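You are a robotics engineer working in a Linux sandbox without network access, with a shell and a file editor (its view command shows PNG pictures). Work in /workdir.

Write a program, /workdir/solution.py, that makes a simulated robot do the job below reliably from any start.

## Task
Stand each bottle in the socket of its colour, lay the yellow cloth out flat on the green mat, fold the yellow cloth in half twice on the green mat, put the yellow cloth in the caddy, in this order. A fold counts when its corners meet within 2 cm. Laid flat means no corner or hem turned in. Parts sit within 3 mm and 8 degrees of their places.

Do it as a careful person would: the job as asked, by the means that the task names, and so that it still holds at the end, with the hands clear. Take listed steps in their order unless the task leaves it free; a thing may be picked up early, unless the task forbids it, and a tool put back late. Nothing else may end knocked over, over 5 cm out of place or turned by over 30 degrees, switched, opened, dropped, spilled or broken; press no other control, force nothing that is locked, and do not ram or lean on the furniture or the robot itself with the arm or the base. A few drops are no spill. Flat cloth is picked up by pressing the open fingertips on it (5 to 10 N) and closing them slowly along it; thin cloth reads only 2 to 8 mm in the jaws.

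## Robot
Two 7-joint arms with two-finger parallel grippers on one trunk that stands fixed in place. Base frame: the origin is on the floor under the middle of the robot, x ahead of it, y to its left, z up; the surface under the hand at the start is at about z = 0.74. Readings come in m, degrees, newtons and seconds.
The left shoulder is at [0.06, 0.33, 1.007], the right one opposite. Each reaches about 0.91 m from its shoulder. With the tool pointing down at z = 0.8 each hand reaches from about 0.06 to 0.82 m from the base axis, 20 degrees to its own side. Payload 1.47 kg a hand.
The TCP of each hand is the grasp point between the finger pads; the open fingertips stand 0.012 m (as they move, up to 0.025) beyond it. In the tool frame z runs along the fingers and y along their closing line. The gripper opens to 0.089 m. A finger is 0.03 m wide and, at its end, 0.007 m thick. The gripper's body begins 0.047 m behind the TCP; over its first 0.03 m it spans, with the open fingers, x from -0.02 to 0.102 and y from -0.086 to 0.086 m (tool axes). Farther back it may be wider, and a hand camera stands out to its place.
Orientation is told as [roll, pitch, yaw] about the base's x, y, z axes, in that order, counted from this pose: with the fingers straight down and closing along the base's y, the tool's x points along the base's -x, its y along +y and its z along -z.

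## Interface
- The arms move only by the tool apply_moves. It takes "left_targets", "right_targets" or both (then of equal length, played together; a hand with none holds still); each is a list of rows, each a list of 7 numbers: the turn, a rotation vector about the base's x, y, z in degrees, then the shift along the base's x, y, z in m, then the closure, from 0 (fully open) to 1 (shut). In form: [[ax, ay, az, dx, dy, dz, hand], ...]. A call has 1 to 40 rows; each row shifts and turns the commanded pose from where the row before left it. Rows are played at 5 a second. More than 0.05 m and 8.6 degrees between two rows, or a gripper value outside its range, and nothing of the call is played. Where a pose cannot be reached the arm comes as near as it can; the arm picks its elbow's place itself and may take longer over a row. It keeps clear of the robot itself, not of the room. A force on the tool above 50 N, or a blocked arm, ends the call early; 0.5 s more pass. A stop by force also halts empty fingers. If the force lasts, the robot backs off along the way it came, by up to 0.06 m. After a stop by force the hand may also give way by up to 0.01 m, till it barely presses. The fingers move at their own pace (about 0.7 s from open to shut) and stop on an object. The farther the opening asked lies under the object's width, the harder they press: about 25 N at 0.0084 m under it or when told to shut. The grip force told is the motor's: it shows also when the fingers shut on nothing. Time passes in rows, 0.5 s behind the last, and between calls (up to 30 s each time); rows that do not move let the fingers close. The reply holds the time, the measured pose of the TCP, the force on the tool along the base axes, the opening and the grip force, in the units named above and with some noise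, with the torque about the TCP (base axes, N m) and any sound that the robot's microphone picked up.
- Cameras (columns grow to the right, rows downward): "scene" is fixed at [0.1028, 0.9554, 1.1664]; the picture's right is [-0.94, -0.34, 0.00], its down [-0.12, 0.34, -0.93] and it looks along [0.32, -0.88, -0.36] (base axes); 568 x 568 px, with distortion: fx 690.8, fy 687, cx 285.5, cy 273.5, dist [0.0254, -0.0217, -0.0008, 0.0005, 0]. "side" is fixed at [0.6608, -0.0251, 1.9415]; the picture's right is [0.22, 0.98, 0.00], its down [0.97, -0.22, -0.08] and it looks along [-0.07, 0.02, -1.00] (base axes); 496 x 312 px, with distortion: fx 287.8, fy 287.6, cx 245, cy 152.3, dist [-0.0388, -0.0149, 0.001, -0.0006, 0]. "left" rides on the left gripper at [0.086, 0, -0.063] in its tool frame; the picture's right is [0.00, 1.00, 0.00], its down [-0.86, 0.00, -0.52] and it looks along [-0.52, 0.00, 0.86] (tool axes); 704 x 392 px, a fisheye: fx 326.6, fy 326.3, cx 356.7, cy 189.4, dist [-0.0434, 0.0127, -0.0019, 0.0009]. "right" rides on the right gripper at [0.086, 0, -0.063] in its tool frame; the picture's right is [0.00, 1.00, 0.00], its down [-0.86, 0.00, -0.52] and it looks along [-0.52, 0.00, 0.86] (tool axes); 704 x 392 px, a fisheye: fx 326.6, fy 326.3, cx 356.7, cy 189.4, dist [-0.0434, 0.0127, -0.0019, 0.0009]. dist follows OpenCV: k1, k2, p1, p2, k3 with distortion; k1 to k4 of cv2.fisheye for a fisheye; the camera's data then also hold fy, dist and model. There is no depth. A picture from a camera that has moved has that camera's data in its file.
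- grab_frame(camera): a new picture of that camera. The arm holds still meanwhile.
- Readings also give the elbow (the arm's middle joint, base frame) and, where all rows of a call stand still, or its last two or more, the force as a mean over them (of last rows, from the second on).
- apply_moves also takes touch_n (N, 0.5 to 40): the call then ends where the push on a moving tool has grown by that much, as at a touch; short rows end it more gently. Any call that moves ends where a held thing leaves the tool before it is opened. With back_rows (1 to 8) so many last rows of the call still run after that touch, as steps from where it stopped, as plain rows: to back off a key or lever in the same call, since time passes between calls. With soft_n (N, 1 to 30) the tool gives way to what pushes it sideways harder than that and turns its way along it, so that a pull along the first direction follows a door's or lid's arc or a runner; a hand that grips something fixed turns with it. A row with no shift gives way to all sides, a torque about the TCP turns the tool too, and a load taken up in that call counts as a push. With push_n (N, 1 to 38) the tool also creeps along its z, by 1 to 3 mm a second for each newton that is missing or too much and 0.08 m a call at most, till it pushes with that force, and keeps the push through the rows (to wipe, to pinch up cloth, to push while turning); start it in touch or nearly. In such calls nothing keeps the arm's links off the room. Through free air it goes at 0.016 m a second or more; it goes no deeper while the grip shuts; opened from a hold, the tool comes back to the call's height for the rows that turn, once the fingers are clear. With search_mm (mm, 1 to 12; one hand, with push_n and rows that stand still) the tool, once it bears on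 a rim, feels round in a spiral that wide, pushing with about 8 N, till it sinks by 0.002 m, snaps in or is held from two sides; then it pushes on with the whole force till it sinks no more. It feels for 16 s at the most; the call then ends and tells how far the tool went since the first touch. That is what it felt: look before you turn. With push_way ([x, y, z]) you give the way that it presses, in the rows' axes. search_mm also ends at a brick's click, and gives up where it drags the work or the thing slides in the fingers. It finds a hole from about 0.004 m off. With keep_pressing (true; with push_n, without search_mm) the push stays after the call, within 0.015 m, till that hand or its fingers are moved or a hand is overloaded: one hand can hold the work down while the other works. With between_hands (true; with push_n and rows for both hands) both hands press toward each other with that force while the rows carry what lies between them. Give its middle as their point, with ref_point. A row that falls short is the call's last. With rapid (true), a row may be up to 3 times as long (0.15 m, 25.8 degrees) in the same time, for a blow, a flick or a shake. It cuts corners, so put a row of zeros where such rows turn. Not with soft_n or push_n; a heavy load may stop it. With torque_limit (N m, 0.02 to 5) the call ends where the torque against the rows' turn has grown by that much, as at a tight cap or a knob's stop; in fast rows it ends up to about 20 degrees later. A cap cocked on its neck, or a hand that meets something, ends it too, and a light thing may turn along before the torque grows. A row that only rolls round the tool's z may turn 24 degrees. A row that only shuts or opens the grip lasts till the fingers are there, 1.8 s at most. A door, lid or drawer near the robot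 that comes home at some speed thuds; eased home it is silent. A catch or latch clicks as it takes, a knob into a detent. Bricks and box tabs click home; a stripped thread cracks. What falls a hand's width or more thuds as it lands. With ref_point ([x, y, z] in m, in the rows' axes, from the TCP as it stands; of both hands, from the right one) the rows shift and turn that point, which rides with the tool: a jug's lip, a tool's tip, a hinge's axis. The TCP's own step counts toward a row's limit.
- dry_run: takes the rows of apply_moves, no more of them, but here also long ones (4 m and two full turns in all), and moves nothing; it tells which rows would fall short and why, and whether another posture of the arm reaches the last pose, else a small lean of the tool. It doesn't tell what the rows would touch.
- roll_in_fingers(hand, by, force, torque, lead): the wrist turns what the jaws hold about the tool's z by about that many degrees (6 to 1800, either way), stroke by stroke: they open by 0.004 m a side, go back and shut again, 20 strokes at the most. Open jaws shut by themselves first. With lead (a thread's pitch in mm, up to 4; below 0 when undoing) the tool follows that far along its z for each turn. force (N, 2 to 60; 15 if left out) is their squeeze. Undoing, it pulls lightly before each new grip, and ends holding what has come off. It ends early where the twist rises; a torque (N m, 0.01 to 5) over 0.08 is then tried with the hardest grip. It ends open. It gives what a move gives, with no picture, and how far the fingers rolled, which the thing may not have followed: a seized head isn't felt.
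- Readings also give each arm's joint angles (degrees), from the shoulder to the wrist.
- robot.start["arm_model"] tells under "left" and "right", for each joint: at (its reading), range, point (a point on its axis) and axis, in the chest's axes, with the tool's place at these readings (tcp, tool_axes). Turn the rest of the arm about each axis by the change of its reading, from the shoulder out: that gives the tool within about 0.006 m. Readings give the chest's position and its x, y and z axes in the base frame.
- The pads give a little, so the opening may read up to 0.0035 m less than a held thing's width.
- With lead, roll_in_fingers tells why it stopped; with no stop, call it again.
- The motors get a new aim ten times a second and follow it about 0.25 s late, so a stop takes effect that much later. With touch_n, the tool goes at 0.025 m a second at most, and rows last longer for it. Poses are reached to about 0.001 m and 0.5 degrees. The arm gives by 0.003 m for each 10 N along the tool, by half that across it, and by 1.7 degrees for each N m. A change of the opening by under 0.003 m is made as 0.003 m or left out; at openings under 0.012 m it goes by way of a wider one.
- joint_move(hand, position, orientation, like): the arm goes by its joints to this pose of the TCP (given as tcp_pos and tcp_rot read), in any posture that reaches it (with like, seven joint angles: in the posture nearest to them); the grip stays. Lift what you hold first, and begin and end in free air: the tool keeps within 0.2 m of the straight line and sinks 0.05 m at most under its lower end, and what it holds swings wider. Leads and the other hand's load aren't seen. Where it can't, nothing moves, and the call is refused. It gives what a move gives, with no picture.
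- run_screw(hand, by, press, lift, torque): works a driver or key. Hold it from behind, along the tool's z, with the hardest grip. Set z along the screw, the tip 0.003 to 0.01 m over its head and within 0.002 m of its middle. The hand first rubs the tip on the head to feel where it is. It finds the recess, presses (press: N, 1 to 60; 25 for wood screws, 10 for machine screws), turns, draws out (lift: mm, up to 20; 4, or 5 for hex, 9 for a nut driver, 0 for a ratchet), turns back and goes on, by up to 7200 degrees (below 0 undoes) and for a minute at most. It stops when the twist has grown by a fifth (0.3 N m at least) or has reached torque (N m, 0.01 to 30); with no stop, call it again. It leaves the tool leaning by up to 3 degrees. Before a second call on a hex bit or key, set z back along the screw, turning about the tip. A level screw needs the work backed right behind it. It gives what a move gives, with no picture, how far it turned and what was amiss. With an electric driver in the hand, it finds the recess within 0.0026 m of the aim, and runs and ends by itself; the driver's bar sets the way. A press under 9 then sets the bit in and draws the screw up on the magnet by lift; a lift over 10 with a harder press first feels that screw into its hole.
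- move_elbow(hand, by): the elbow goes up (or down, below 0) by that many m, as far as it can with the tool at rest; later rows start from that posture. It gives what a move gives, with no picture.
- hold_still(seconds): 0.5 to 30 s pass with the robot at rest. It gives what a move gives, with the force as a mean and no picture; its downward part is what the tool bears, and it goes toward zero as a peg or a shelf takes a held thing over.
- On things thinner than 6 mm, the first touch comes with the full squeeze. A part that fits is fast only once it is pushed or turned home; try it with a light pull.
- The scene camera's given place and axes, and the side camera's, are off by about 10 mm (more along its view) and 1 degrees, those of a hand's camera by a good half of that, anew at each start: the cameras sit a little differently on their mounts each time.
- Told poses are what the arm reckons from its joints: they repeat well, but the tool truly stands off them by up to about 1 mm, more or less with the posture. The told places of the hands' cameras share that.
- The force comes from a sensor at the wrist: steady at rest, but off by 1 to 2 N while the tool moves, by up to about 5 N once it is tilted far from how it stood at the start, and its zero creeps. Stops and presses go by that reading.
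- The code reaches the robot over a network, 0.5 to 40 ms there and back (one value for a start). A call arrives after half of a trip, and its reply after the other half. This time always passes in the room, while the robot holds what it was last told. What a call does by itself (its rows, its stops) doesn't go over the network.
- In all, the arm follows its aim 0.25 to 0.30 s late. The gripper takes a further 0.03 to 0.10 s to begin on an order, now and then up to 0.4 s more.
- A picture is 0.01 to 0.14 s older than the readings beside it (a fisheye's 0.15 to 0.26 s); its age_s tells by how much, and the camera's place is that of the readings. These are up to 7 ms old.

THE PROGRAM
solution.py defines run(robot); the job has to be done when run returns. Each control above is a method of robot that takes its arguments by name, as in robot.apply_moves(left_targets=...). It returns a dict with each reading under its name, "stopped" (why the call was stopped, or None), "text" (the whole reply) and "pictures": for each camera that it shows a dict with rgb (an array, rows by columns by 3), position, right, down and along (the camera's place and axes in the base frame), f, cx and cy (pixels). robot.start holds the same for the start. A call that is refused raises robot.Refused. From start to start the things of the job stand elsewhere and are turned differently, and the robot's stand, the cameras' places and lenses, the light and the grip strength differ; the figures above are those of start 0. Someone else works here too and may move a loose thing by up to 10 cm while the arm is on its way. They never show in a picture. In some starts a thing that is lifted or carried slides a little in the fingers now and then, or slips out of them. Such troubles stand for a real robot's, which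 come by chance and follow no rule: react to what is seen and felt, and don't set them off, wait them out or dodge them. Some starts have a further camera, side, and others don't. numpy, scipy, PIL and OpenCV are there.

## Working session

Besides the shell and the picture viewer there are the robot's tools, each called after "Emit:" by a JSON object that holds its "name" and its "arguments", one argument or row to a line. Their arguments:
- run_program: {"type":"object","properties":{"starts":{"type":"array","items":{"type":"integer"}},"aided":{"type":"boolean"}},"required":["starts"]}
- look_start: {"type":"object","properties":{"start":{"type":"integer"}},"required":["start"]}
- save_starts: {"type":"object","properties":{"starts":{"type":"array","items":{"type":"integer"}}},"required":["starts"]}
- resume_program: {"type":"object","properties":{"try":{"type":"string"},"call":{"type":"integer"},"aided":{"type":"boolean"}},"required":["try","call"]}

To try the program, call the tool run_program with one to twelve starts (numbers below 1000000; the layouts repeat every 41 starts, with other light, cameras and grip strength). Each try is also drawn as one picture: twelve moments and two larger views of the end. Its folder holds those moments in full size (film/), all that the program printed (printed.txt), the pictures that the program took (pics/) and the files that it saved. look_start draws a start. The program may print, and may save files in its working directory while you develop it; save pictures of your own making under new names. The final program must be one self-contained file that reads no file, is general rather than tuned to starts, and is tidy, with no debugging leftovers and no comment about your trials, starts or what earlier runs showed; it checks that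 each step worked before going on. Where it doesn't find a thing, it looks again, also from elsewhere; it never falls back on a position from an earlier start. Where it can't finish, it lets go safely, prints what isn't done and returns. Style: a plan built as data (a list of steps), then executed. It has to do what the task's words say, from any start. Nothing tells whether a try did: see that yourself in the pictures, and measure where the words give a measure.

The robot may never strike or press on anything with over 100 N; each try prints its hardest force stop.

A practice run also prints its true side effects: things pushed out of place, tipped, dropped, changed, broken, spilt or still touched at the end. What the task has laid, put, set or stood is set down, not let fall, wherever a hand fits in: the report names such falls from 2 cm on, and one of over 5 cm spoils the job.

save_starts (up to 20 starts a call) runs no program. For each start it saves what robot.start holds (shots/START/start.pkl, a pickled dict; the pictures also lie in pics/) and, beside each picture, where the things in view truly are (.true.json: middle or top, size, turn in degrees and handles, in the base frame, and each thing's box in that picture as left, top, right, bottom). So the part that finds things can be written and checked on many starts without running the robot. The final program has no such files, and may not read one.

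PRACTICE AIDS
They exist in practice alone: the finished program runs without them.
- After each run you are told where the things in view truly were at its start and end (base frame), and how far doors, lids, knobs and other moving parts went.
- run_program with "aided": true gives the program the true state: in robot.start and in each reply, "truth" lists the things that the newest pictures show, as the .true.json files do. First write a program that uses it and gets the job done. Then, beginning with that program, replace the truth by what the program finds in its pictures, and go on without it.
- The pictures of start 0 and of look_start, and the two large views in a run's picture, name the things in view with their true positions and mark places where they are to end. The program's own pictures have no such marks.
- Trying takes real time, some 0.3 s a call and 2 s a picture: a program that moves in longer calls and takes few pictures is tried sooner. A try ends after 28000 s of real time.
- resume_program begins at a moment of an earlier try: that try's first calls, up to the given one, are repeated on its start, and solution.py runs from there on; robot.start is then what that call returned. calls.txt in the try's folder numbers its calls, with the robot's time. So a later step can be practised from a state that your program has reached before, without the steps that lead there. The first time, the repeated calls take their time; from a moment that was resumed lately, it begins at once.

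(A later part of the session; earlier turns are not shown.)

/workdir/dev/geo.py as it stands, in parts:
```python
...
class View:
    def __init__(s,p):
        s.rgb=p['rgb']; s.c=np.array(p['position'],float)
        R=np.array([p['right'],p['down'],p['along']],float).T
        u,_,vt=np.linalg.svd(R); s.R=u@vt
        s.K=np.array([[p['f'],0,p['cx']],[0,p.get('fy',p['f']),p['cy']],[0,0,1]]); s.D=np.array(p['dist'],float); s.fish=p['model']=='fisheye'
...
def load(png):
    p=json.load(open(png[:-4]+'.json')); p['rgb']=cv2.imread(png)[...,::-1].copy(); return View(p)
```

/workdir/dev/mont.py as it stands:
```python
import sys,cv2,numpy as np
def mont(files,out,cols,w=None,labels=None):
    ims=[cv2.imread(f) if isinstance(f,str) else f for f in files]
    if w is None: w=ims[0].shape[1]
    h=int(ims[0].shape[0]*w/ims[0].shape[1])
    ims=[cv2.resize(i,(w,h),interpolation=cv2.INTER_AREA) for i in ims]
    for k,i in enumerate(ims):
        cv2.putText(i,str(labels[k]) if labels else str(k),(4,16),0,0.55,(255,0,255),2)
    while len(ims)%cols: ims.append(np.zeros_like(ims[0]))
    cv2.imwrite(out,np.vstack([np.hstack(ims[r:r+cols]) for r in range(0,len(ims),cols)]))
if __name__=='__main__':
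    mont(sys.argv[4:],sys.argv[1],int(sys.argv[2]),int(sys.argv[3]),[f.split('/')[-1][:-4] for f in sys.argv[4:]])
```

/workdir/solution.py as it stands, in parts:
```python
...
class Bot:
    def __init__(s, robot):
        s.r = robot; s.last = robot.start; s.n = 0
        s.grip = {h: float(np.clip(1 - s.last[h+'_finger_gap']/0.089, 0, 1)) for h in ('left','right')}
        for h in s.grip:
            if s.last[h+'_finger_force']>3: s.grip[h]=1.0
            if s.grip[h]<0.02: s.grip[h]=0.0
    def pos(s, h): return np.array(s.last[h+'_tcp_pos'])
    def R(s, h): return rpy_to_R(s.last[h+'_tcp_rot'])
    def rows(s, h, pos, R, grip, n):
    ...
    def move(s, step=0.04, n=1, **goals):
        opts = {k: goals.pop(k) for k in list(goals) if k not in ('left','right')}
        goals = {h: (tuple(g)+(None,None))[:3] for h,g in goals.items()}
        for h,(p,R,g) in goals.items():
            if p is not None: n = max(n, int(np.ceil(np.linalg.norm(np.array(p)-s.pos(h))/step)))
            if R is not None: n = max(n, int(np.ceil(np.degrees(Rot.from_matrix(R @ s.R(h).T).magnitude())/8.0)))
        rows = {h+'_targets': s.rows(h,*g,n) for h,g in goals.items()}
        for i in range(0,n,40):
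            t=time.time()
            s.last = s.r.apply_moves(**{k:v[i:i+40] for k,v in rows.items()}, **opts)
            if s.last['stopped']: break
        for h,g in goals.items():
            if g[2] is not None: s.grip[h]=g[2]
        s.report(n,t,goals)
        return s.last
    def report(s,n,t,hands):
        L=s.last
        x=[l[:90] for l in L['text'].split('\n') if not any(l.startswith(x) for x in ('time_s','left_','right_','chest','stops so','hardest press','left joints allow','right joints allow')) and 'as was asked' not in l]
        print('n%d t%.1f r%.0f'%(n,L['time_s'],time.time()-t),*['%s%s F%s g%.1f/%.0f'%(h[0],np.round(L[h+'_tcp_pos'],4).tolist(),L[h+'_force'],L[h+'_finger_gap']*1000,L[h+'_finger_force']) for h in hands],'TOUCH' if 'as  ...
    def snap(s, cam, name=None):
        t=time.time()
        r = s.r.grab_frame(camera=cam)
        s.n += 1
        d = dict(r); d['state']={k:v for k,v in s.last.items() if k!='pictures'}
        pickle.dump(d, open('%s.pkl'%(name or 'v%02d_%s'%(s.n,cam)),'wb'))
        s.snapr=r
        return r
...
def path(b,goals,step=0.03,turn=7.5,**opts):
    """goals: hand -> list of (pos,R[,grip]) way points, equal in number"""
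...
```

View /workdir/dev/m1.png

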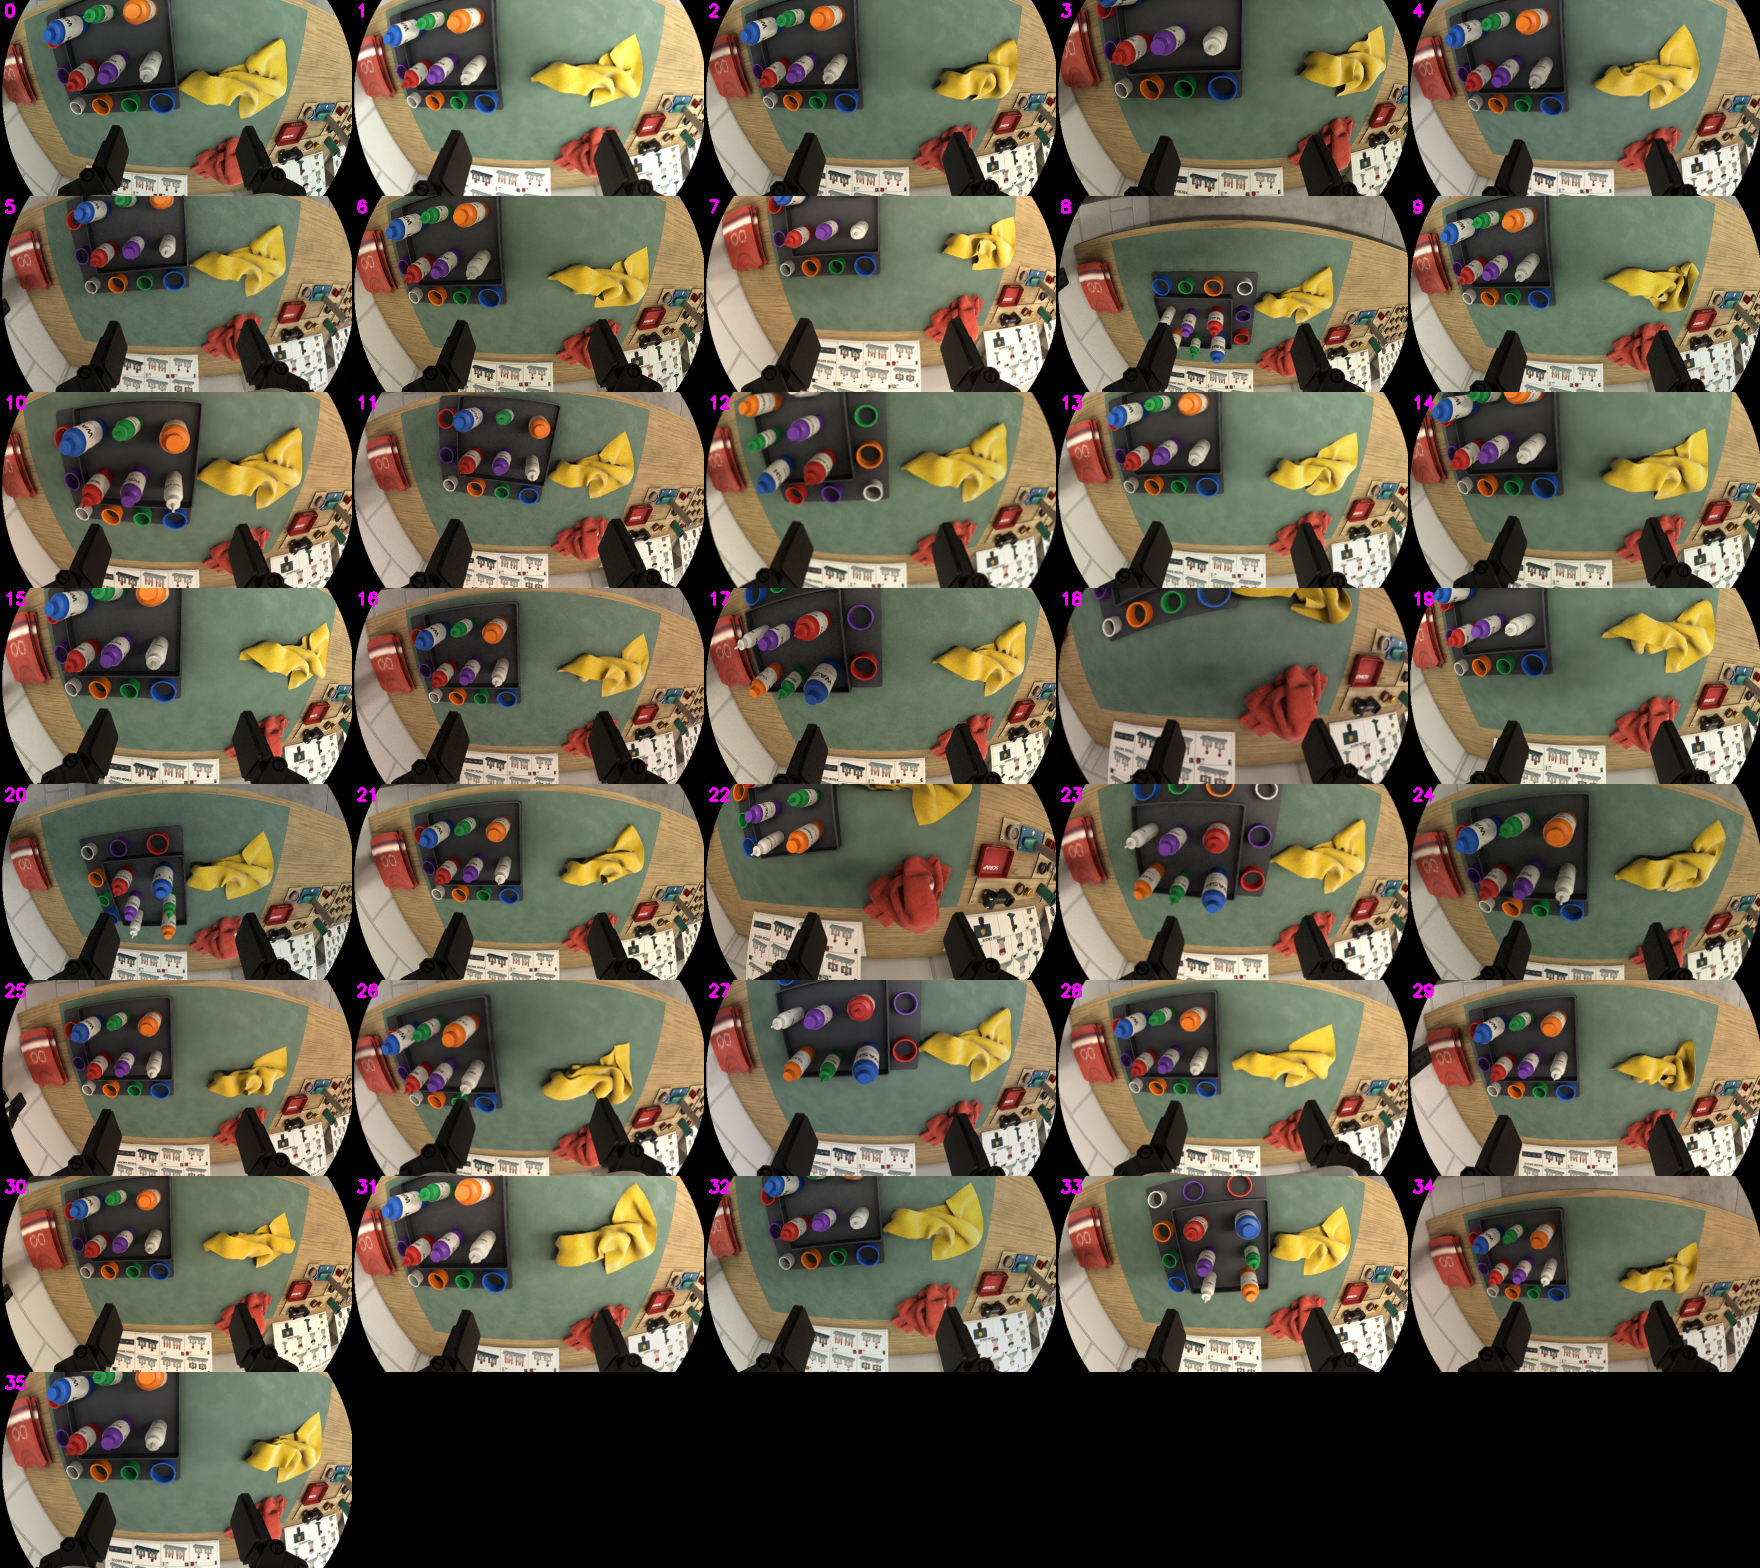

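```bash
mkdir -p /workdir/dev/src; cd /workdir/dev/src; cat > 10_core.py <<'E'
"""Stand the bottles in their sockets, spread the cloth, fold it twice and put it in the caddy."""
from dataclasses import dataclass, field, replace

import cv2
import numpy as np
from scipy import ndimage
from scipy.optimize import least_squares
from scipy.spatial.transform import Rotation

TABLE = 0.74
UP = np.array([0.0, 0.0, 1.0])
HANDS = ("left", "right")
SIDE = {"left": 1, "right": -1}
SHOULDER = {"left": np.array([0.06, 0.33, 1.007]), "right": np.array([0.06, -0.33, 1.007])}
OPEN = 0.089
TIP = 0.025                                 # from the TCP to the tips of the shut fingers
FINGERS_DOWN = np.diag([-1.0, 1.0, -1.0])


class Trouble(Exception):
    """A step did not come out as it should."""


# ---------------------------------------------------------------- geometry

def vec(*values):
    return np.array(values, float)


def norm(v):
    return np.linalg.norm(v, axis=-1)


def unit(v):
    v = np.asarray(v, float)
    return v / np.maximum(norm(v), 1e-12)[..., None]


def heading(degrees):
    a = np.radians(degrees)
    return np.stack([np.cos(a), np.sin(a)], axis=-1)


def bearing(v):
    return float(np.degrees(np.arctan2(v[1], v[0])))


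def across(v):
    """The level vector a quarter turn to the left of v."""
    return np.stack([-v[..., 1], v[..., 0]], axis=-1)


def turned(points, degrees):
    c, s = heading(degrees)
    return np.asarray(points, float) @ np.array([[c, s], [-s, c]])


def at(xy, height=0.0):
    """Points that far above the table."""
    xy = np.asarray(xy, float)[..., :2]
    return np.concatenate([xy, np.zeros(xy.shape[:-1] + (1,)) + TABLE + height], axis=-1)


def wrap(degrees, middle=0.0):
    return (degrees - middle + 180.0) % 360.0 - 180.0 + middle


def to_segment(points, a, b):
    """Distances of points from the segment a-b."""
    t = np.clip((points - a) @ (b - a) / max((b - a) @ (b - a), 1e-12), 0, 1)
    return norm(points - a - t[..., None] * (b - a))


@dataclass
class Pose:
    """Place of the shut fingertips, turn about the vertical, the level way in which the
    fingers lean (its length in degrees) and the opening (None: as it is)."""
    tip: np.ndarray
    yaw: float
    lean: np.ndarray = field(default_factory=lambda: np.zeros(2))
    gap: float = None

    @property
    def axes(self):
        tilt = Rotation.from_rotvec([self.lean[1], -self.lean[0], 0.0], degrees=True)
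        return (tilt * Rotation.from_euler("z", self.yaw, degrees=True)).as_matrix() @ FINGERS_DOWN

    @property
    def tcp(self):
        return self.tip - TIP * self.axes[:, 2]

    def shifted(self, by, **changes):
        return replace(self, tip=self.tip + by, **changes)

    def toward(self, other, t):
        return Pose(self.tip + t * (other.tip - self.tip), self.yaw + t * (other.yaw - self.yaw),
                    self.lean + t * (other.lean - self.lean), self.gap + t * (other.gap - self.gap))


def slack(hand, pose):
    """How much of the arm's reach is left at this pose."""
    along = pose.axes[:, 2]
    flange = pose.tcp - 0.247 * along - SHOULDER[hand]
    way = unit(flange) - 0.2 * UP
    return 0.632 - norm(flange - 0.076 * unit(way - along * (way @ along)))


def reachable(hand, pose):
    """The pose with as little outward lean added as the arm needs."""
    outward = unit(pose.tip[:2] - SHOULDER[hand][:2])
    for extra in range(60):
        leaning = replace(pose, lean=pose.lean + extra * outward)
        if slack(hand, leaning) > 0:
            break
    return leaning


def easy_yaw(hand, tip):
    """The yaw at which the last joint stands in the middle of its range."""
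    return bearing(tip[:2] - SHOULDER[hand][:2]) + 180.0 * SIDE[hand]


def yaw_fits(hand, pose, margin=15.0):
    return abs(pose.yaw - easy_yaw(hand, pose.tip)) < 180.0 - margin


# ---------------------------------------------------------------- cameras

class View:
    """A picture with its camera. mount corrects the told camera: a turn and a shift in its axes."""

    def __init__(self, picture, mount):
        self.rgb = np.ascontiguousarray(picture["rgb"])
        u, _, vt = np.linalg.svd(np.array([picture[k] for k in ("right", "down", "along")], float).T)
        self.told_axes, self.told_place = u @ vt, np.array(picture["position"], float)
        self.focus = vec(picture["f"], picture.get("fy", picture["f"]))
        self.centre = vec(picture["cx"], picture["cy"])
        self.dist = np.array(picture["dist"], float)
        self.mount = mount
        hsv = cv2.cvtColor(cv2.GaussianBlur(self.rgb, (0, 0), 0.7).astype(np.float32) / 255, cv2.COLOR_RGB2HSV)
        self.hue, self.sat, self.val = cv2.split(hsv)
        self.mat = (abs(self.hue - 118) < 52) & (self.sat > 0.08) & (self.sat < 0.36) & (self.val > 0.2)
        self.mat_level = float(np.median(self.val[self.mat])) if self.mat.sum() > 2000 else 0.5

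    @property
    def axes(self):
        return self.told_axes @ Rotation.from_rotvec(self.mount[:3]).as_matrix()

    @property
    def place(self):
        return self.told_place + self.told_axes @ self.mount[3:]

    def project(self, points):
        q = (np.asarray(points, float) - self.place) @ self.axes
        r = np.hypot(q[..., 0], q[..., 1]) + 1e-12
        t = np.minimum(np.arctan2(r, q[..., 2]), 1.6)
        stretch = t * (1 + t * t * np.polyval(self.dist[::-1], t * t)) / r
        return q[..., :2] * stretch[..., None] * self.focus + self.centre

    def rays(self, pixels):
        n = (np.asarray(pixels, float) - self.centre) / self.focus
        t = seen = np.maximum(norm(n), 1e-9)
        for _ in range(6):
            t = seen / (1 + t * t * np.polyval(self.dist[::-1], t * t))
        q = np.concatenate([n * (np.sin(t) / seen)[..., None], np.cos(t)[..., None]], axis=-1)
        return q @ self.axes.T

    def hit(self, pixels, height=0.0):
        rays = self.rays(pixels)
        return self.place + rays * ((TABLE + height - self.place[2]) / rays[..., 2])[..., None]

    def inside(self, pixels):
        rows, columns = self.hue.shape
        return ((pixels > 2) & (pixels < (columns - 3, rows - 3))).all(axis=-1) & (norm(pixels - self.centre) < 340)

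    def colour(self, hue):
        """How much each pixel is of that strong hue (None: white), from 0 to 1."""
        if hue is None:
            bright = np.clip((self.val * (1 - self.sat) / self.mat_level - 0.85) / 0.25, 0, 1)
            return bright * np.clip((0.36 - self.sat) / 0.08, 0, 1) * ~self.mat
        width = 7 if 15 < hue < 60 else 15
        near = np.clip((width + 4 - abs(wrap(self.hue - hue))) / 4, 0, 1)
        return near * np.clip((self.sat - (0.58 if 15 < hue < 60 else 0.38)) / 0.08, 0, 1) * (self.val > 0.1)


def sample(image, pixels):
    """The image at these pixels (any shape of at least two axes); 0 outside."""
    grid = pixels.reshape(-1, pixels.shape[-2], 2).astype(np.float32)
    out = cv2.remap(image.astype(np.float32), grid[..., 0], grid[..., 1], cv2.INTER_LINEAR)
    return out.reshape(pixels.shape[:-1] + image.shape[2:])


class Grid:
    """A level raster over the table: rows along x, columns along y."""

    def __init__(self, low, high, cell):
        self.low, self.cell = np.asarray(low, float), cell
        self.shape = tuple(int(n) for n in np.round((np.asarray(high) - self.low) / cell))
        self.xy = self.low + cell * np.moveaxis(np.indices(self.shape), 0, -1)

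    def index(self, xy):
        return (np.asarray(xy)[..., :2] - self.low) / self.cell

    def read(self, image, xy, outside=0.0):
        index = np.moveaxis(self.index(xy), -1, 0)
        values = ndimage.map_coordinates(image.astype(float), index.reshape(2, -1), order=1, cval=outside)
        return values.reshape(index.shape[1:])

    def ring_mean(self, image, inner, outer):
        n = int(outer / self.cell) + 1
        r = self.cell * np.hypot(*np.mgrid[-n:n + 1, -n:n + 1])
        kernel = ((r >= inner) & (r <= outer)).astype(np.float32)
        return cv2.filter2D(image.astype(np.float32), -1, kernel / kernel.sum())

    def peak(self, image):
        index = np.unravel_index(np.argmax(image), self.shape)
        return self.xy[index].copy(), float(image[index])


# ---------------------------------------------------------------- arms

class Arms:
    """Moves the hands through poses and takes their pictures."""

    def __init__(self, robot):
        self.robot, self.reply = robot, robot.start
        self.asked_gap = {h: 0.0 if self.reply[h + "_finger_force"] > 2 else min(self.gap(h), OPEN) for h in HANDS}
        self.mount = {h: np.zeros(6) for h in HANDS}

    def gap(self, hand):
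        return self.reply[hand + "_finger_gap"]

    def pose(self, hand):
        turn = Rotation.from_euler("xyz", self.reply[hand + "_tcp_rot"], degrees=True)
        along = turn.apply(-UP)
        lean = unit(along[:2]) * np.degrees(np.arccos(np.clip(-along[2], -1, 1)))
        tip = np.array(self.reply[hand + "_tcp_pos"]) + TIP * along
        level = Rotation.from_rotvec([-lean[1], lean[0], 0.0], degrees=True) * turn
        yaw = wrap(bearing(level.apply([1.0, 0.0, 0.0])), easy_yaw(hand, tip))
        return Pose(tip, yaw, lean, self.asked_gap[hand])

    @property
    def touched(self):
        return "as was asked" in self.reply["text"]

    @property
    def lost(self):
        return "left the tool" in self.reply["text"]

    def play(self, rows, **options):
        """Plays rows (turn, shift, opening) for each hand, until they end or are stopped."""
        count = len(next(iter(rows.values())))
        for first in range(0, count, 40):
            part = {h: r[first:first + 40] for h, r in rows.items()}
            targets = {h + "_targets": [[*map(float, row[:6]), float(np.clip(1 - row[6] / OPEN, 0, 1))] for row in r]
                       for h, r in part.items()}
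            self.reply = self.robot.apply_moves(**targets, **options)
            self.asked_gap.update({h: r[-1][6] for h, r in part.items()})
            if self.reply["stopped"]:
                if not (self.touched or self.lost):
                    raise Trouble(self.reply["stopped"])
                return

    def go(self, ways, step=0.04, turn=7.5, rest=0, **options):
        """Takes each hand through its poses, all hands in step, and rests for so many rows."""
        ways = {h: w if isinstance(w, list) else [w] for h, w in ways.items()}
        now = {h: self.pose(h) for h in ways}
        rows = {h: [] for h in ways}
        for goals in zip(*ways.values()):
            goals = {h: g if g.gap is not None else replace(g, gap=now[h].gap) for h, g in zip(ways, goals)}
            count = 1
            for h, goal in goals.items():
                swing = np.hypot(goal.yaw - now[h].yaw, norm(goal.lean - now[h].lean))
                count = max(count, int(np.ceil(max(norm(goal.tip - now[h].tip) / step, swing / turn))))
            for h, goal in goals.items():
                poses = [now[h].toward(goal, k / count) for k in range(count + 1)]
                for a, b in zip(poses, poses[1:]):
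                    spin = Rotation.from_matrix(b.axes @ a.axes.T).as_rotvec(degrees=True)
                    rows[h].append([*spin, *(b.tcp - a.tcp), b.gap])
            now = goals
        self.play({h: r + [[0] * 6 + [r[-1][6]]] * rest for h, r in rows.items()}, **options)

    def set_gap(self, hands, gap, rest=0):
        self.play({h: [[0] * 6 + [gap]] * (1 + rest) for h in hands})

    def look(self, hand):
        return View(self.robot.grab_frame(camera=hand)["pictures"][hand], self.mount[hand])

    def viewpoint(self, hand, xy, height, yaw, lean=22.0):
        """A pose, the fingers open and that high, from which the hand's camera looks at xy."""
        pose = Pose(at(xy, height), yaw, -lean * heading(yaw), OPEN)
        for _ in range(3):
            leaning = reachable(hand, pose)
            camera = leaning.tcp + leaning.axes @ vec(0.086, 0, -0.063)
            along = leaning.axes @ vec(-0.45, 0, 0.89)
            miss = np.asarray(xy) - (camera + along * (TABLE - camera[2]) / along[2])[:2]
            pose = pose.shifted(np.append(0.7 * miss, 0))
        return reachable(hand, pose)
E
cat > 20_caddy.py <<'E'


# ---------------------------------------------------------------- seeing the caddy and the bottles

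FLOOR = 0.004                               # the caddy's floor, above the table
RIM = 0.030                                 # the top of the sockets and of the tray's wall
TRAY = vec(0.105, 0.116)                    # half the tray's inside; the caddy's axes start at its middle
CADDY_BOX = (vec(-0.109, -0.192), vec(0.181, 0.120))


@dataclass(frozen=True)
class Bottle:
    name: str
    hue: float
    radius: float
    height: float                           # of its cap's top
    nozzle: float
    socket: tuple                           # in the caddy's axes

    @property
    def shoulder(self):
        return self.height - 0.028

    @property
    def top(self):
        return self.height + self.nozzle

    @property
    def profile(self):
        """Circles (height, radius) that make up its shape."""
        bend = np.radians([20, 40, 60, 90])
        return np.array([*((z, self.radius) for z in np.linspace(0.001, self.shoulder, 16)),
                         *zip(self.shoulder + 0.012 * np.sin(bend), 0.0105 + (self.radius - 0.0105) * np.cos(bend)),
                         *((self.height - z, 0.0105) for z in (0.012, 0.008, 0.004, 0.0))])


BOTTLES = (
    Bottle("red", 4, 0.021, 0.096, 0.018, (-0.051, -0.156)),
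    Bottle("purple", 276, 0.018, 0.101, 0.0, (0.051, -0.156)),
    Bottle("blue", 219, 0.0225, 0.118, 0.0, (0.148, 0.085)),
    Bottle("orange", 24, 0.020, 0.108, 0.0, (0.148, -0.071)),
    Bottle("green", 132, 0.0155, 0.092, 0.018, (0.148, 0.008)),
    Bottle("white", None, 0.0155, 0.092, 0.018, (0.148, -0.156)),
)
SOCKET_PLAY, SOCKET_WALL = 0.0025, 0.003


def in_caddy(caddy, local):
    """Base-frame places of points given in the axes of the caddy (x, y, yaw)."""
    return caddy[:2] + turned(local, caddy[2])


def circles(base, axis, profile, count=40):
    """Points on circles round an axis, and their outward directions."""
    first = unit(np.cross(axis, vec(0.3, 1, 0.01)))
    around = heading(np.arange(count) * 360.0 / count) @ np.array([first, np.cross(axis, first)])
    points = base + profile[:, :1, None] * axis + profile[:, 1:, None] * around
    return points.reshape(-1, 3), np.tile(around, (len(profile), 1))


def depth_in_discs(view, points, base, axis, profile):
    """How far inside each circle the line of sight to each point passes."""
    rays = points - view.place
    reach = ((base - view.place) @ axis + profile[:, 0]) / (rays @ axis)[:, None]
    crossings = view.place + reach[..., None] * rays[:, None]
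    return profile[:, 1] - norm(crossings - base - profile[:, :1] * axis)


def outline(view, base, profile, axis=UP):
    """Points on the outline of a turned shape as the view sees it, and their outward directions."""
    points, outward = circles(base, axis, profile)
    free = depth_in_discs(view, points, base, axis, profile).max(axis=1) < 0.0001
    return points[free], outward[free]


def socket_outline(view, base, bottle):
    """The outline of a socket and of the floor seen through it."""
    inner = bottle.radius + SOCKET_PLAY
    points, outward = outline(view, base, np.array([(z, inner + SOCKET_WALL) for z in np.linspace(0, RIM - FLOOR, 6)]))
    bore = np.array([(0, inner), (RIM - FLOOR, inner)])
    edge, away = circles(base, UP, bore)
    open_ = depth_in_discs(view, edge, base, UP, bore).min(axis=1) > -0.0001
    return np.vstack([points, edge[open_]]), np.vstack([outward, -away[open_]])


def measure_edges(view, hue, points, outward, reach):
    """Finds where the colour ends near each point. Gives which were found, their pixels and normals."""
    pixels = view.project(points)
    tangent = np.cross(outward, UP)
    normals = unit(across(view.project(points + 0.001 * tangent) - pixels))
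    normals *= np.sign(((view.project(points + 0.001 * outward) - pixels) * normals).sum(axis=1))[:, None]
    steps = np.arange(-reach - 2, reach + 2.1, 0.5)
    line = pixels[:, None] + steps[:, None] * normals[:, None]
    rgb = sample(view.rgb, line)
    if hue is None:
        strength = rgb.min(axis=2)
    else:
        tint = cv2.cvtColor(np.float32([[[hue, 1, 1]]]), cv2.COLOR_HSV2RGB)[0, 0]
        strength = rgb @ unit(tint - tint.mean())
    drop = strength[:, :-4] - strength[:, 4:]
    own = sample(view.colour(hue), line)
    best = np.argmax(drop * np.exp(-0.5 * (steps[2:-2] / reach) ** 2), axis=1).clip(2, drop.shape[1] - 3)
    rows = np.arange(len(best))
    before, middle, after = (drop[rows, best + k] for k in (-1, 0, 1))
    bend = np.maximum(2 * middle - before - after, 1e-6)
    offset = steps[best + 2] + 0.5 * np.clip(0.5 * (after - before) / bend, -1, 1)
    found = (middle > 10) & (own[rows, best - 1] > 0.4) & (own[rows, best + 6] < 0.5) & view.inside(pixels)
    return found, pixels + offset[:, None] * normals, normals


def spot_caddy(views):
    """The rough pose of the caddy, by its six rings, and how well they match."""
    grid = Grid((0.15, -0.5), (1.0, 0.6), 0.003)
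    pixels = [v.project(at(grid.xy, RIM)) for v in views]
    maps = []
    for bottle in BOTTLES:
        r = bottle.radius + SOCKET_PLAY
        scores = []
        for view, px in zip(views, pixels):
            own = sample(view.colour(bottle.hue), px)
            scores.append(grid.ring_mean(own, r - 0.002, r + 0.004) - 0.5 * grid.ring_mean(own, 0, 0.5 * r)
                          - grid.ring_mean(own, r + 0.012, r + 0.020))
        maps.append(ndimage.gaussian_filter(ndimage.maximum_filter(np.max(scores, axis=0).clip(0), 5), 1.5))
    best = (0.0, None)
    for yaw in range(0, 360, 3):
        total = sum(np.roll(m, np.round(-turned(b.socket, yaw) / grid.cell).astype(int), (0, 1))
                    for m, b in zip(maps, BOTTLES))
        xy, score = grid.peak(total)
        if score > best[0]:
            best = (score, vec(*xy, yaw))
    return best[1], best[0]


def fit_caddy(views, caddy, mounts=(), reaches=(9, 4, 2.5)):
    """Refines the caddy's pose, and these camera mounts with it. Gives the pose and the count of edges that agree."""
    def unpack(x):
        for k, mount in enumerate(mounts):
            mount[:] = x[4 + 6 * k:10 + 6 * k]
        return x[:3]

    def misfit(x):
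        pose = unpack(x)
        parts = [((view.project(at(in_caddy(pose, local[:, :2]), local[:, 2:])) - pixels) * normals).sum(axis=1) + x[3]
                 for view, local, pixels, normals in edges]
        return np.concatenate([*parts, (x - start)[:4] / vec(0.02, 0.02, 5, 1), x[4:] / spread])

    spread = np.tile([0.009] * 3 + [0.005] * 3, len(mounts))
    x = start = np.concatenate([caddy, [0.0], *mounts])
    for reach in reaches:
        edges = []
        for view in views:
            rows = []
            for bottle in BOTTLES:
                points, outward = socket_outline(view, at(in_caddy(x[:3], bottle.socket), FLOOR), bottle)
                found, pixels, normals = measure_edges(view, bottle.hue, points, outward, reach)
                local = np.column_stack([turned(points[:, :2] - x[:2], -x[2]), points[:, 2] - TABLE])
                rows.append(np.hstack([local, pixels, normals])[found])
            edges.append((view, *np.split(np.vstack(rows), [3, 5], axis=1)))
        fit = least_squares(misfit, x, loss="cauchy", f_scale=reach / 4, x_scale="jac")
        x = fit.x
        unpack(x)
    return x[:3], int((abs(fit.fun[:-len(x)]) < 1).sum())


def fit_bottle(views, bottle, xy, foot=FLOOR):
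    """Refines the place of a standing bottle. Gives it and the share of its coloured outline that agrees."""
    def misfit(x):
        parts = [((view.project(points + vec(*x[:2], 0)) - pixels) * normals).sum(axis=1) + x[2]
                 for view, points, pixels, normals in edges]
        return np.concatenate([*parts, x / vec(0.01, 0.01, 0.3)])

    for reach in (9, 4, 2.5):
        edges, expected = [], 1
        for view in views:
            points, outward = outline(view, at(xy, foot), bottle.profile)
            upper = points[:, 2] > TABLE + foot + bottle.shoulder - (0.03 if bottle.hue is None else 0.004)
            points, outward = points[upper], outward[upper]
            found, pixels, normals = measure_edges(view, bottle.hue, points, outward, reach)
            edges.append((view, points[found], pixels[found], normals[found]))
            expected += view.inside(pixels).sum()
        fit = least_squares(misfit, np.zeros(3), loss="cauchy", f_scale=reach / 4, x_scale="jac")
        xy = xy + fit.x[:2]
    return xy, (abs(fit.fun[:-3]) < 1.5).sum() / max(expected, 15)


def find_bottles(views, near, within):
    """The places of the standing bottles that these views show within that distance of a point."""
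    grid = Grid(np.asarray(near) - within, np.asarray(near) + within, 0.003)
    taken = [np.zeros(v.hue.shape, np.uint8) for v in views]
    places = {}
    for bottle in BOTTLES:
        score, r = 0, bottle.radius
        for view, mask in zip(views, taken):
            own = view.colour(bottle.hue) * (mask == 0 if bottle.hue is None else 1)
            shoulder = sample(own, view.project(at(grid.xy, FLOOR + bottle.shoulder + 0.004)))
            cap = sample(own, view.project(at(grid.xy, FLOOR + bottle.height)))
            score = score + (grid.ring_mean(shoulder, 0, 0.85 * r) * grid.ring_mean(cap, 0, 0.009)
                             - grid.ring_mean(shoulder, r + 0.004, r + 0.011)).clip(0)
        tries = []
        for _ in range(3):
            xy, value = grid.peak(score)
            if value > 0.15:
                tries.append(fit_bottle(views, bottle, xy))
            score = score * (norm(grid.xy - xy) > 0.015)
        xy, share = max(tries, key=lambda t: t[1], default=(None, 0))
        if share > 0.35:
            places[bottle] = xy
            for view, mask in zip(views, taken):
                shape = view.project(circles(at(xy, FLOOR), UP, bottle.profile + (0, 0.002))[0])
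                cv2.fillConvexPoly(mask, cv2.convexHull(np.int32(shape)), 1)
    return places
E
cd /workdir; cat > dev/mk.sh <<'E'
#!/bin/bash
# mk.sh [extra files]: build dev/sol.py from the parts; with extras also solution.py = parts + extras
cd /workdir; cat dev/src/*.py > dev/sol.py
if [ $# -gt 0 ]; then cat dev/sol.py dev/dbg.py "$@" > solution.py; fi
E
chmod +x dev/mk.sh; dev/mk.sh
cat > dev/off.py <<'E'
import sys,json,glob,pickle,time; sys.path.insert(0,'/workdir/dev')
from sol import *
from mont import mont
NAMES={'bike wash bottle':'blue','wet lube bottle':'green','chain cleaner bottle':'orange','dry lube bottle':'white','frame polish bottle':'purple','tyre sealant bottle':'red'}
def loadv(png,mount=None):
    p=json.load(open(png[:-4]+'.json')); p['rgb']=cv2.imread(png)[...,::-1].copy(); return View(p,np.zeros(6) if mount is None else mount)
def draw(view,pts,im=None,col=(0,255,255),s=2):
    if im is None: im=cv2.resize(view.rgb[...,::-1],None,fx=s,fy=s,interpolation=cv2.INTER_CUBIC)
    for p in view.project(pts): cv2.circle(im,tuple(int(round(v)) for v in (p+0.5)*s-0.5),1,col,-1)
    return im
E
cat > dev/a3.py <<'E'
from off import *
m=np.zeros(6)
vs=[loadv('/workdir/runs/004_start1/pics/%03d_left.png'%i,m) for i in (0,3,6,8,12)]
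t=time.time(); c,s=spot_caddy(vs[:1]); print(c,s,time.time()-t)
t=time.time(); c,n=fit_caddy(vs,c,[m]); print(c,n,np.degrees(m[:3]),m[3:]*1000,time.time()-t)
t=time.time(); B=find_bottles(vs[1:],c[:2],0.3); print({b.name:p.round(4) for b,p in B.items()},time.time()-t)
ims=[]
for v in (vs[1],vs[2]):
    im=None
    for b in BOTTLES:
        im=draw(v,socket_outline(v,at(in_caddy(c,b.socket),FLOOR),b)[0],im)
        if b in B: draw(v,outline(v,at(B[b],FLOOR),b.profile)[0],im)
    ims.append(im)
mont(ims,'/workdir/dev/m1.png',1)
E
cd dev; python3 a3.py
```

```text
[ 0.417 -0.035  0.   ] 2.921642780303955 0.18178558349609375
[ 0.42531086 -0.03618776 -0.07793116] 1322 [-0.50883318  0.47948053  0.06365081] [-1.44199552  0.89796393  2.42954342] 0.593672513961792
{'red': array([ 0.4751, -0.1125]), 'purple': array([ 0.466 , -0.0303]), 'blue': array([ 0.3666, -0.1139]), 'orange': array([0.3692, 0.0413]), 'green': array([ 0.3585, -0.0339]), 'white': array([0.4735, 0.0431])} 2.1197378635406494
```

View /workdir/dev/m1.png

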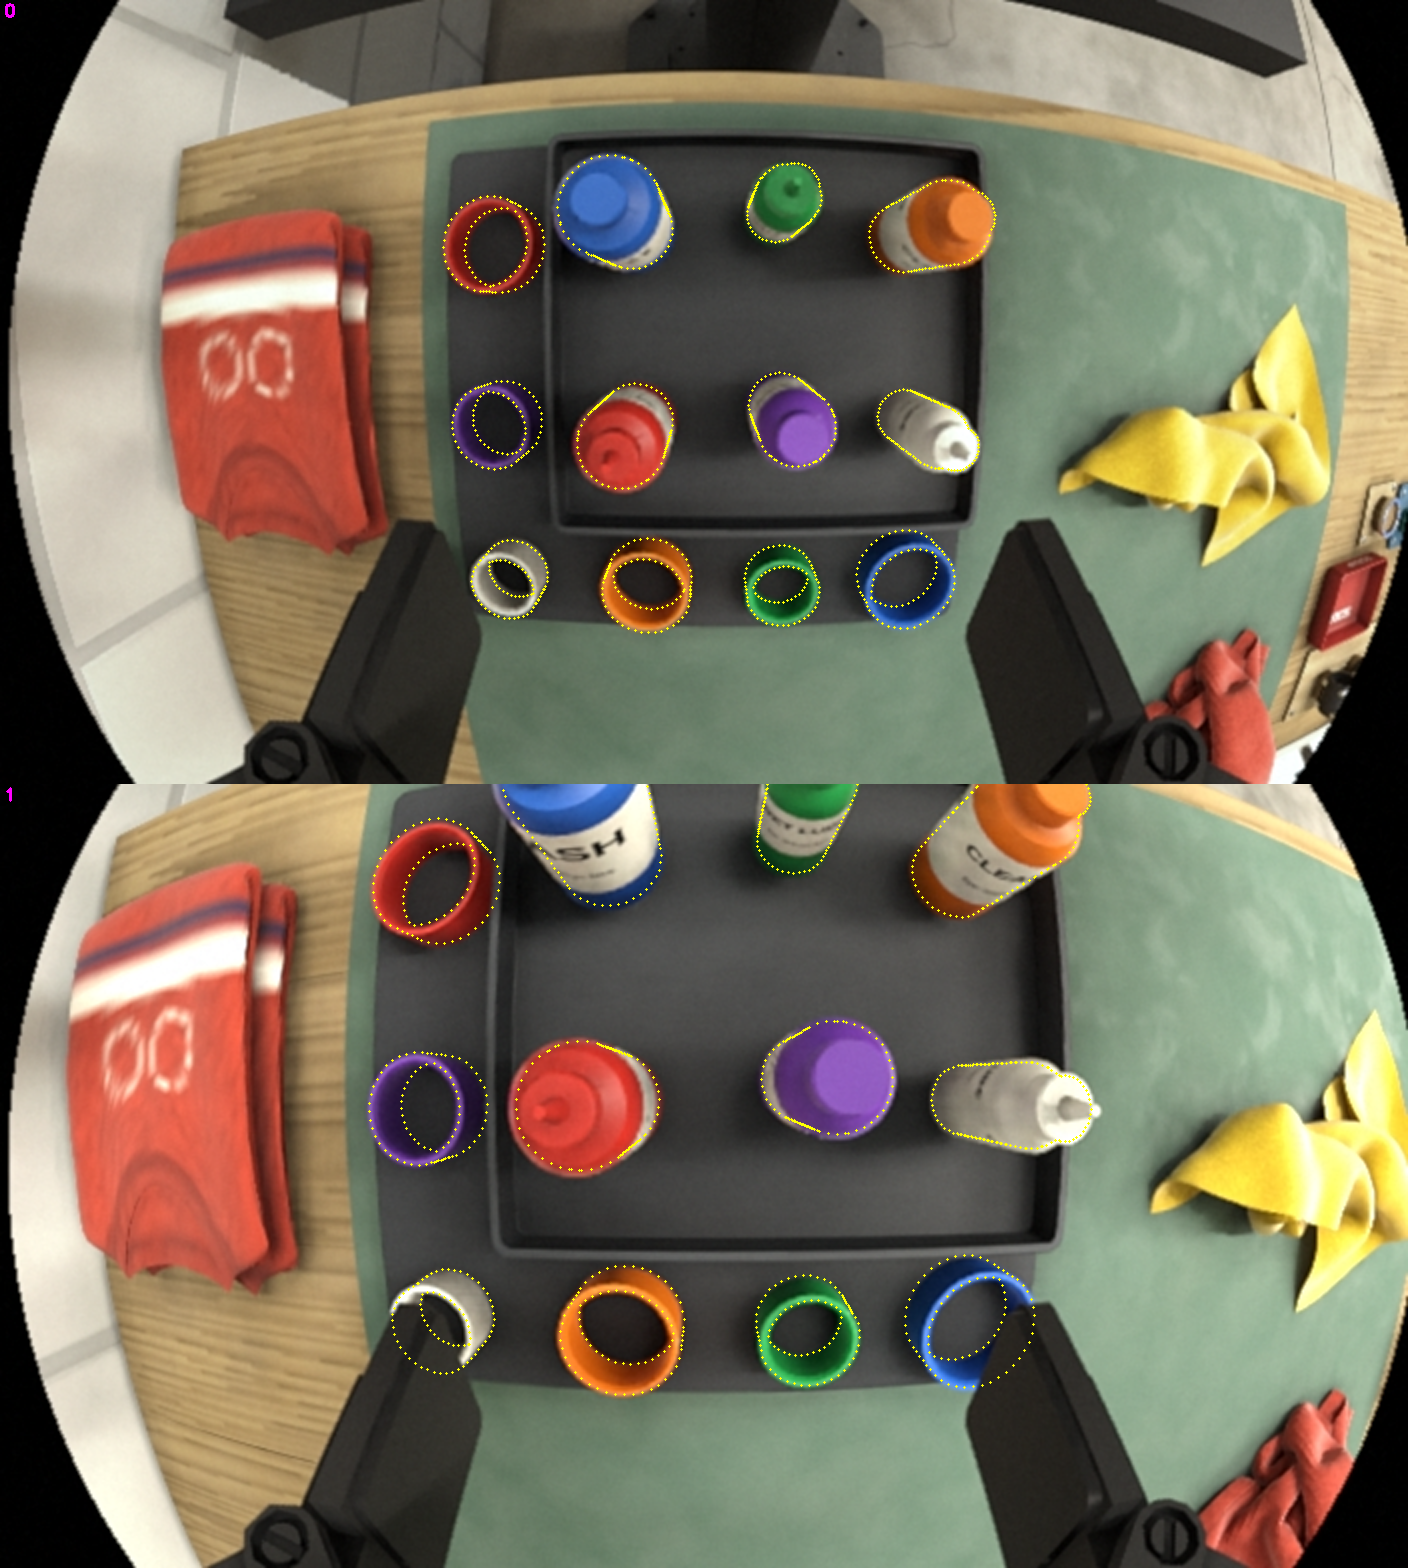

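```bash
cd /workdir; cat > dev/dbg.py <<'E'


# ---- development logging (not part of the final program)
import time as _time, pickle as _pickle
_play, _look = Arms.play, Arms.look
_T0 = _time.time()
def _log_play(self, rows, **options):
    t = _time.time()
    try:
        _play(self, rows, **options)
    finally:
        L = self.reply
        x = [l[:100] for l in L['text'].split('\n') if not any(l.startswith(k) for k in ('time_s', 'left_', 'right_', 'chest', 'stops so', 'hardest press', 'left joints allow', 'right joints allow')) and 'as was asked' not in l]
        if VERBOSE or x:
            print('   . n%d t%.1f r%.0f' % (len(next(iter(rows.values()))), L['time_s'], _time.time() - t),
                  *['%s%s y%.0f l%s F%s g%.1f' % (h[0], self.pose(h).tip.round(4).tolist(), self.pose(h).yaw, self.pose(h).lean.round().tolist(), L[h + '_force'], L[h + '_finger_gap'] * 1000) for h in rows],
                  'TOUCH' if self.touched else '', *x)
def _log_look(self, hand):
    r = self.robot.grab_frame(camera=hand)
    self.truth = r.get('truth')
    self.count = getattr(self, 'count', 0) + 1
    v = View(r['pictures'][hand], self.mount[hand]); v.truth = self.truth; v.number = self.count
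    if SAVE:
        _pickle.dump(dict(picture=r['pictures'][hand], hand=hand, mount=self.mount[hand].copy(), truth=self.truth, t=self.reply['time_s'],
                          state={k: x for k, x in self.reply.items() if k not in ('pictures', 'truth')}), open('v%03d.pkl' % self.count, 'wb'))
    return v
Arms.play, Arms.look = _log_play, _log_look
VERBOSE, SAVE = True, True
def true_thing(truth, name):
    if isinstance(truth, dict): truth = truth.get('things', truth)
    return next((t for t in truth or [] if t['name'] == name), None)
def spy(arms, cam='scene'):
    r = arms.robot.grab_frame(camera=cam)
    c = true_thing(r.get('truth'), 'yellow cloth')
    if c: print('   CLOTH', c['own_corners'], c['lies_open'], c['top_z'])
    return c
E
cat > dev/src/30_job.py <<'E'


# ---------------------------------------------------------------- the job

class Job:
    """What is known of the table, and the hands that work on it."""

    def __init__(self, robot):
        self.arms = Arms(robot)
        self.caddy = None
        self.bottles = {}
        self.views = []

    def rest_pose(self, hand):
        tip = vec(0.36, 0.46, 0.98) if hand == "left" else vec(0.40, -0.24, 0.98)
        return Pose(tip, 180.0 * SIDE[hand], vec(0, 0), OPEN)

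    def rise(self, hand, height=0.2):
        pose = self.arms.pose(hand)
        if pose.tip[2] < TABLE + height - 0.005:
            self.arms.go({hand: reachable(hand, replace(pose, tip=at(pose.tip, height)))})

    def rest(self, hand):
        if norm(self.arms.pose(hand).tip - self.rest_pose(hand).tip) > 0.02:
            self.rise(hand)
            self.arms.go({hand: self.rest_pose(hand)})

    def look_from(self, hand, xy, height=0.22, yaw=180.0):
        self.arms.go({hand: self.arms.viewpoint(hand, xy, height, yaw * SIDE[hand])}, rest=2)
        return self.arms.look(hand)


def survey(job):
    """Finds the caddy and sets the hands' cameras right by its rings."""
    arms = job.arms
    for hand in HANDS:
        job.rise(hand)
    arms.go({h: arms.viewpoint(h, (0.52, 0.05 + 0.2 * SIDE[h]), 0.28, 180.0 * SIDE[h]) for h in HANDS}, rest=2)
    views = [arms.look(h) for h in HANDS]
    caddy, score = spot_caddy(views)
    print("caddy", caddy, score)
    middle = in_caddy(caddy, (0.04, -0.04))
    for hand, other in zip(HANDS[::-1], HANDS):
        job.rest(other)
        for yaw, shift in ((250, (0.0, 0.06)), (160, (0.0, 0.0)), (70, (0.0, 0.0))):
            views.append(job.look_from(hand, middle + vec(*shift) * SIDE[hand], 0.2, yaw))
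    job.caddy, count = fit_caddy(views, caddy, list(arms.mount.values()))
    print("caddy", job.caddy, count, arms.mount)
    job.bottles = find_bottles(views[2:], job.caddy[:2], 0.3)
    print({b.name: p.round(4) for b, p in job.bottles.items()})
E
cat > dev/u1.py <<'E'
def run(robot):
    job=Job(robot); survey(job); print('real',_time.time()-_T0, _T0%1000)
E
dev/mk.sh dev/u1.py
```

```text
(no output)
```

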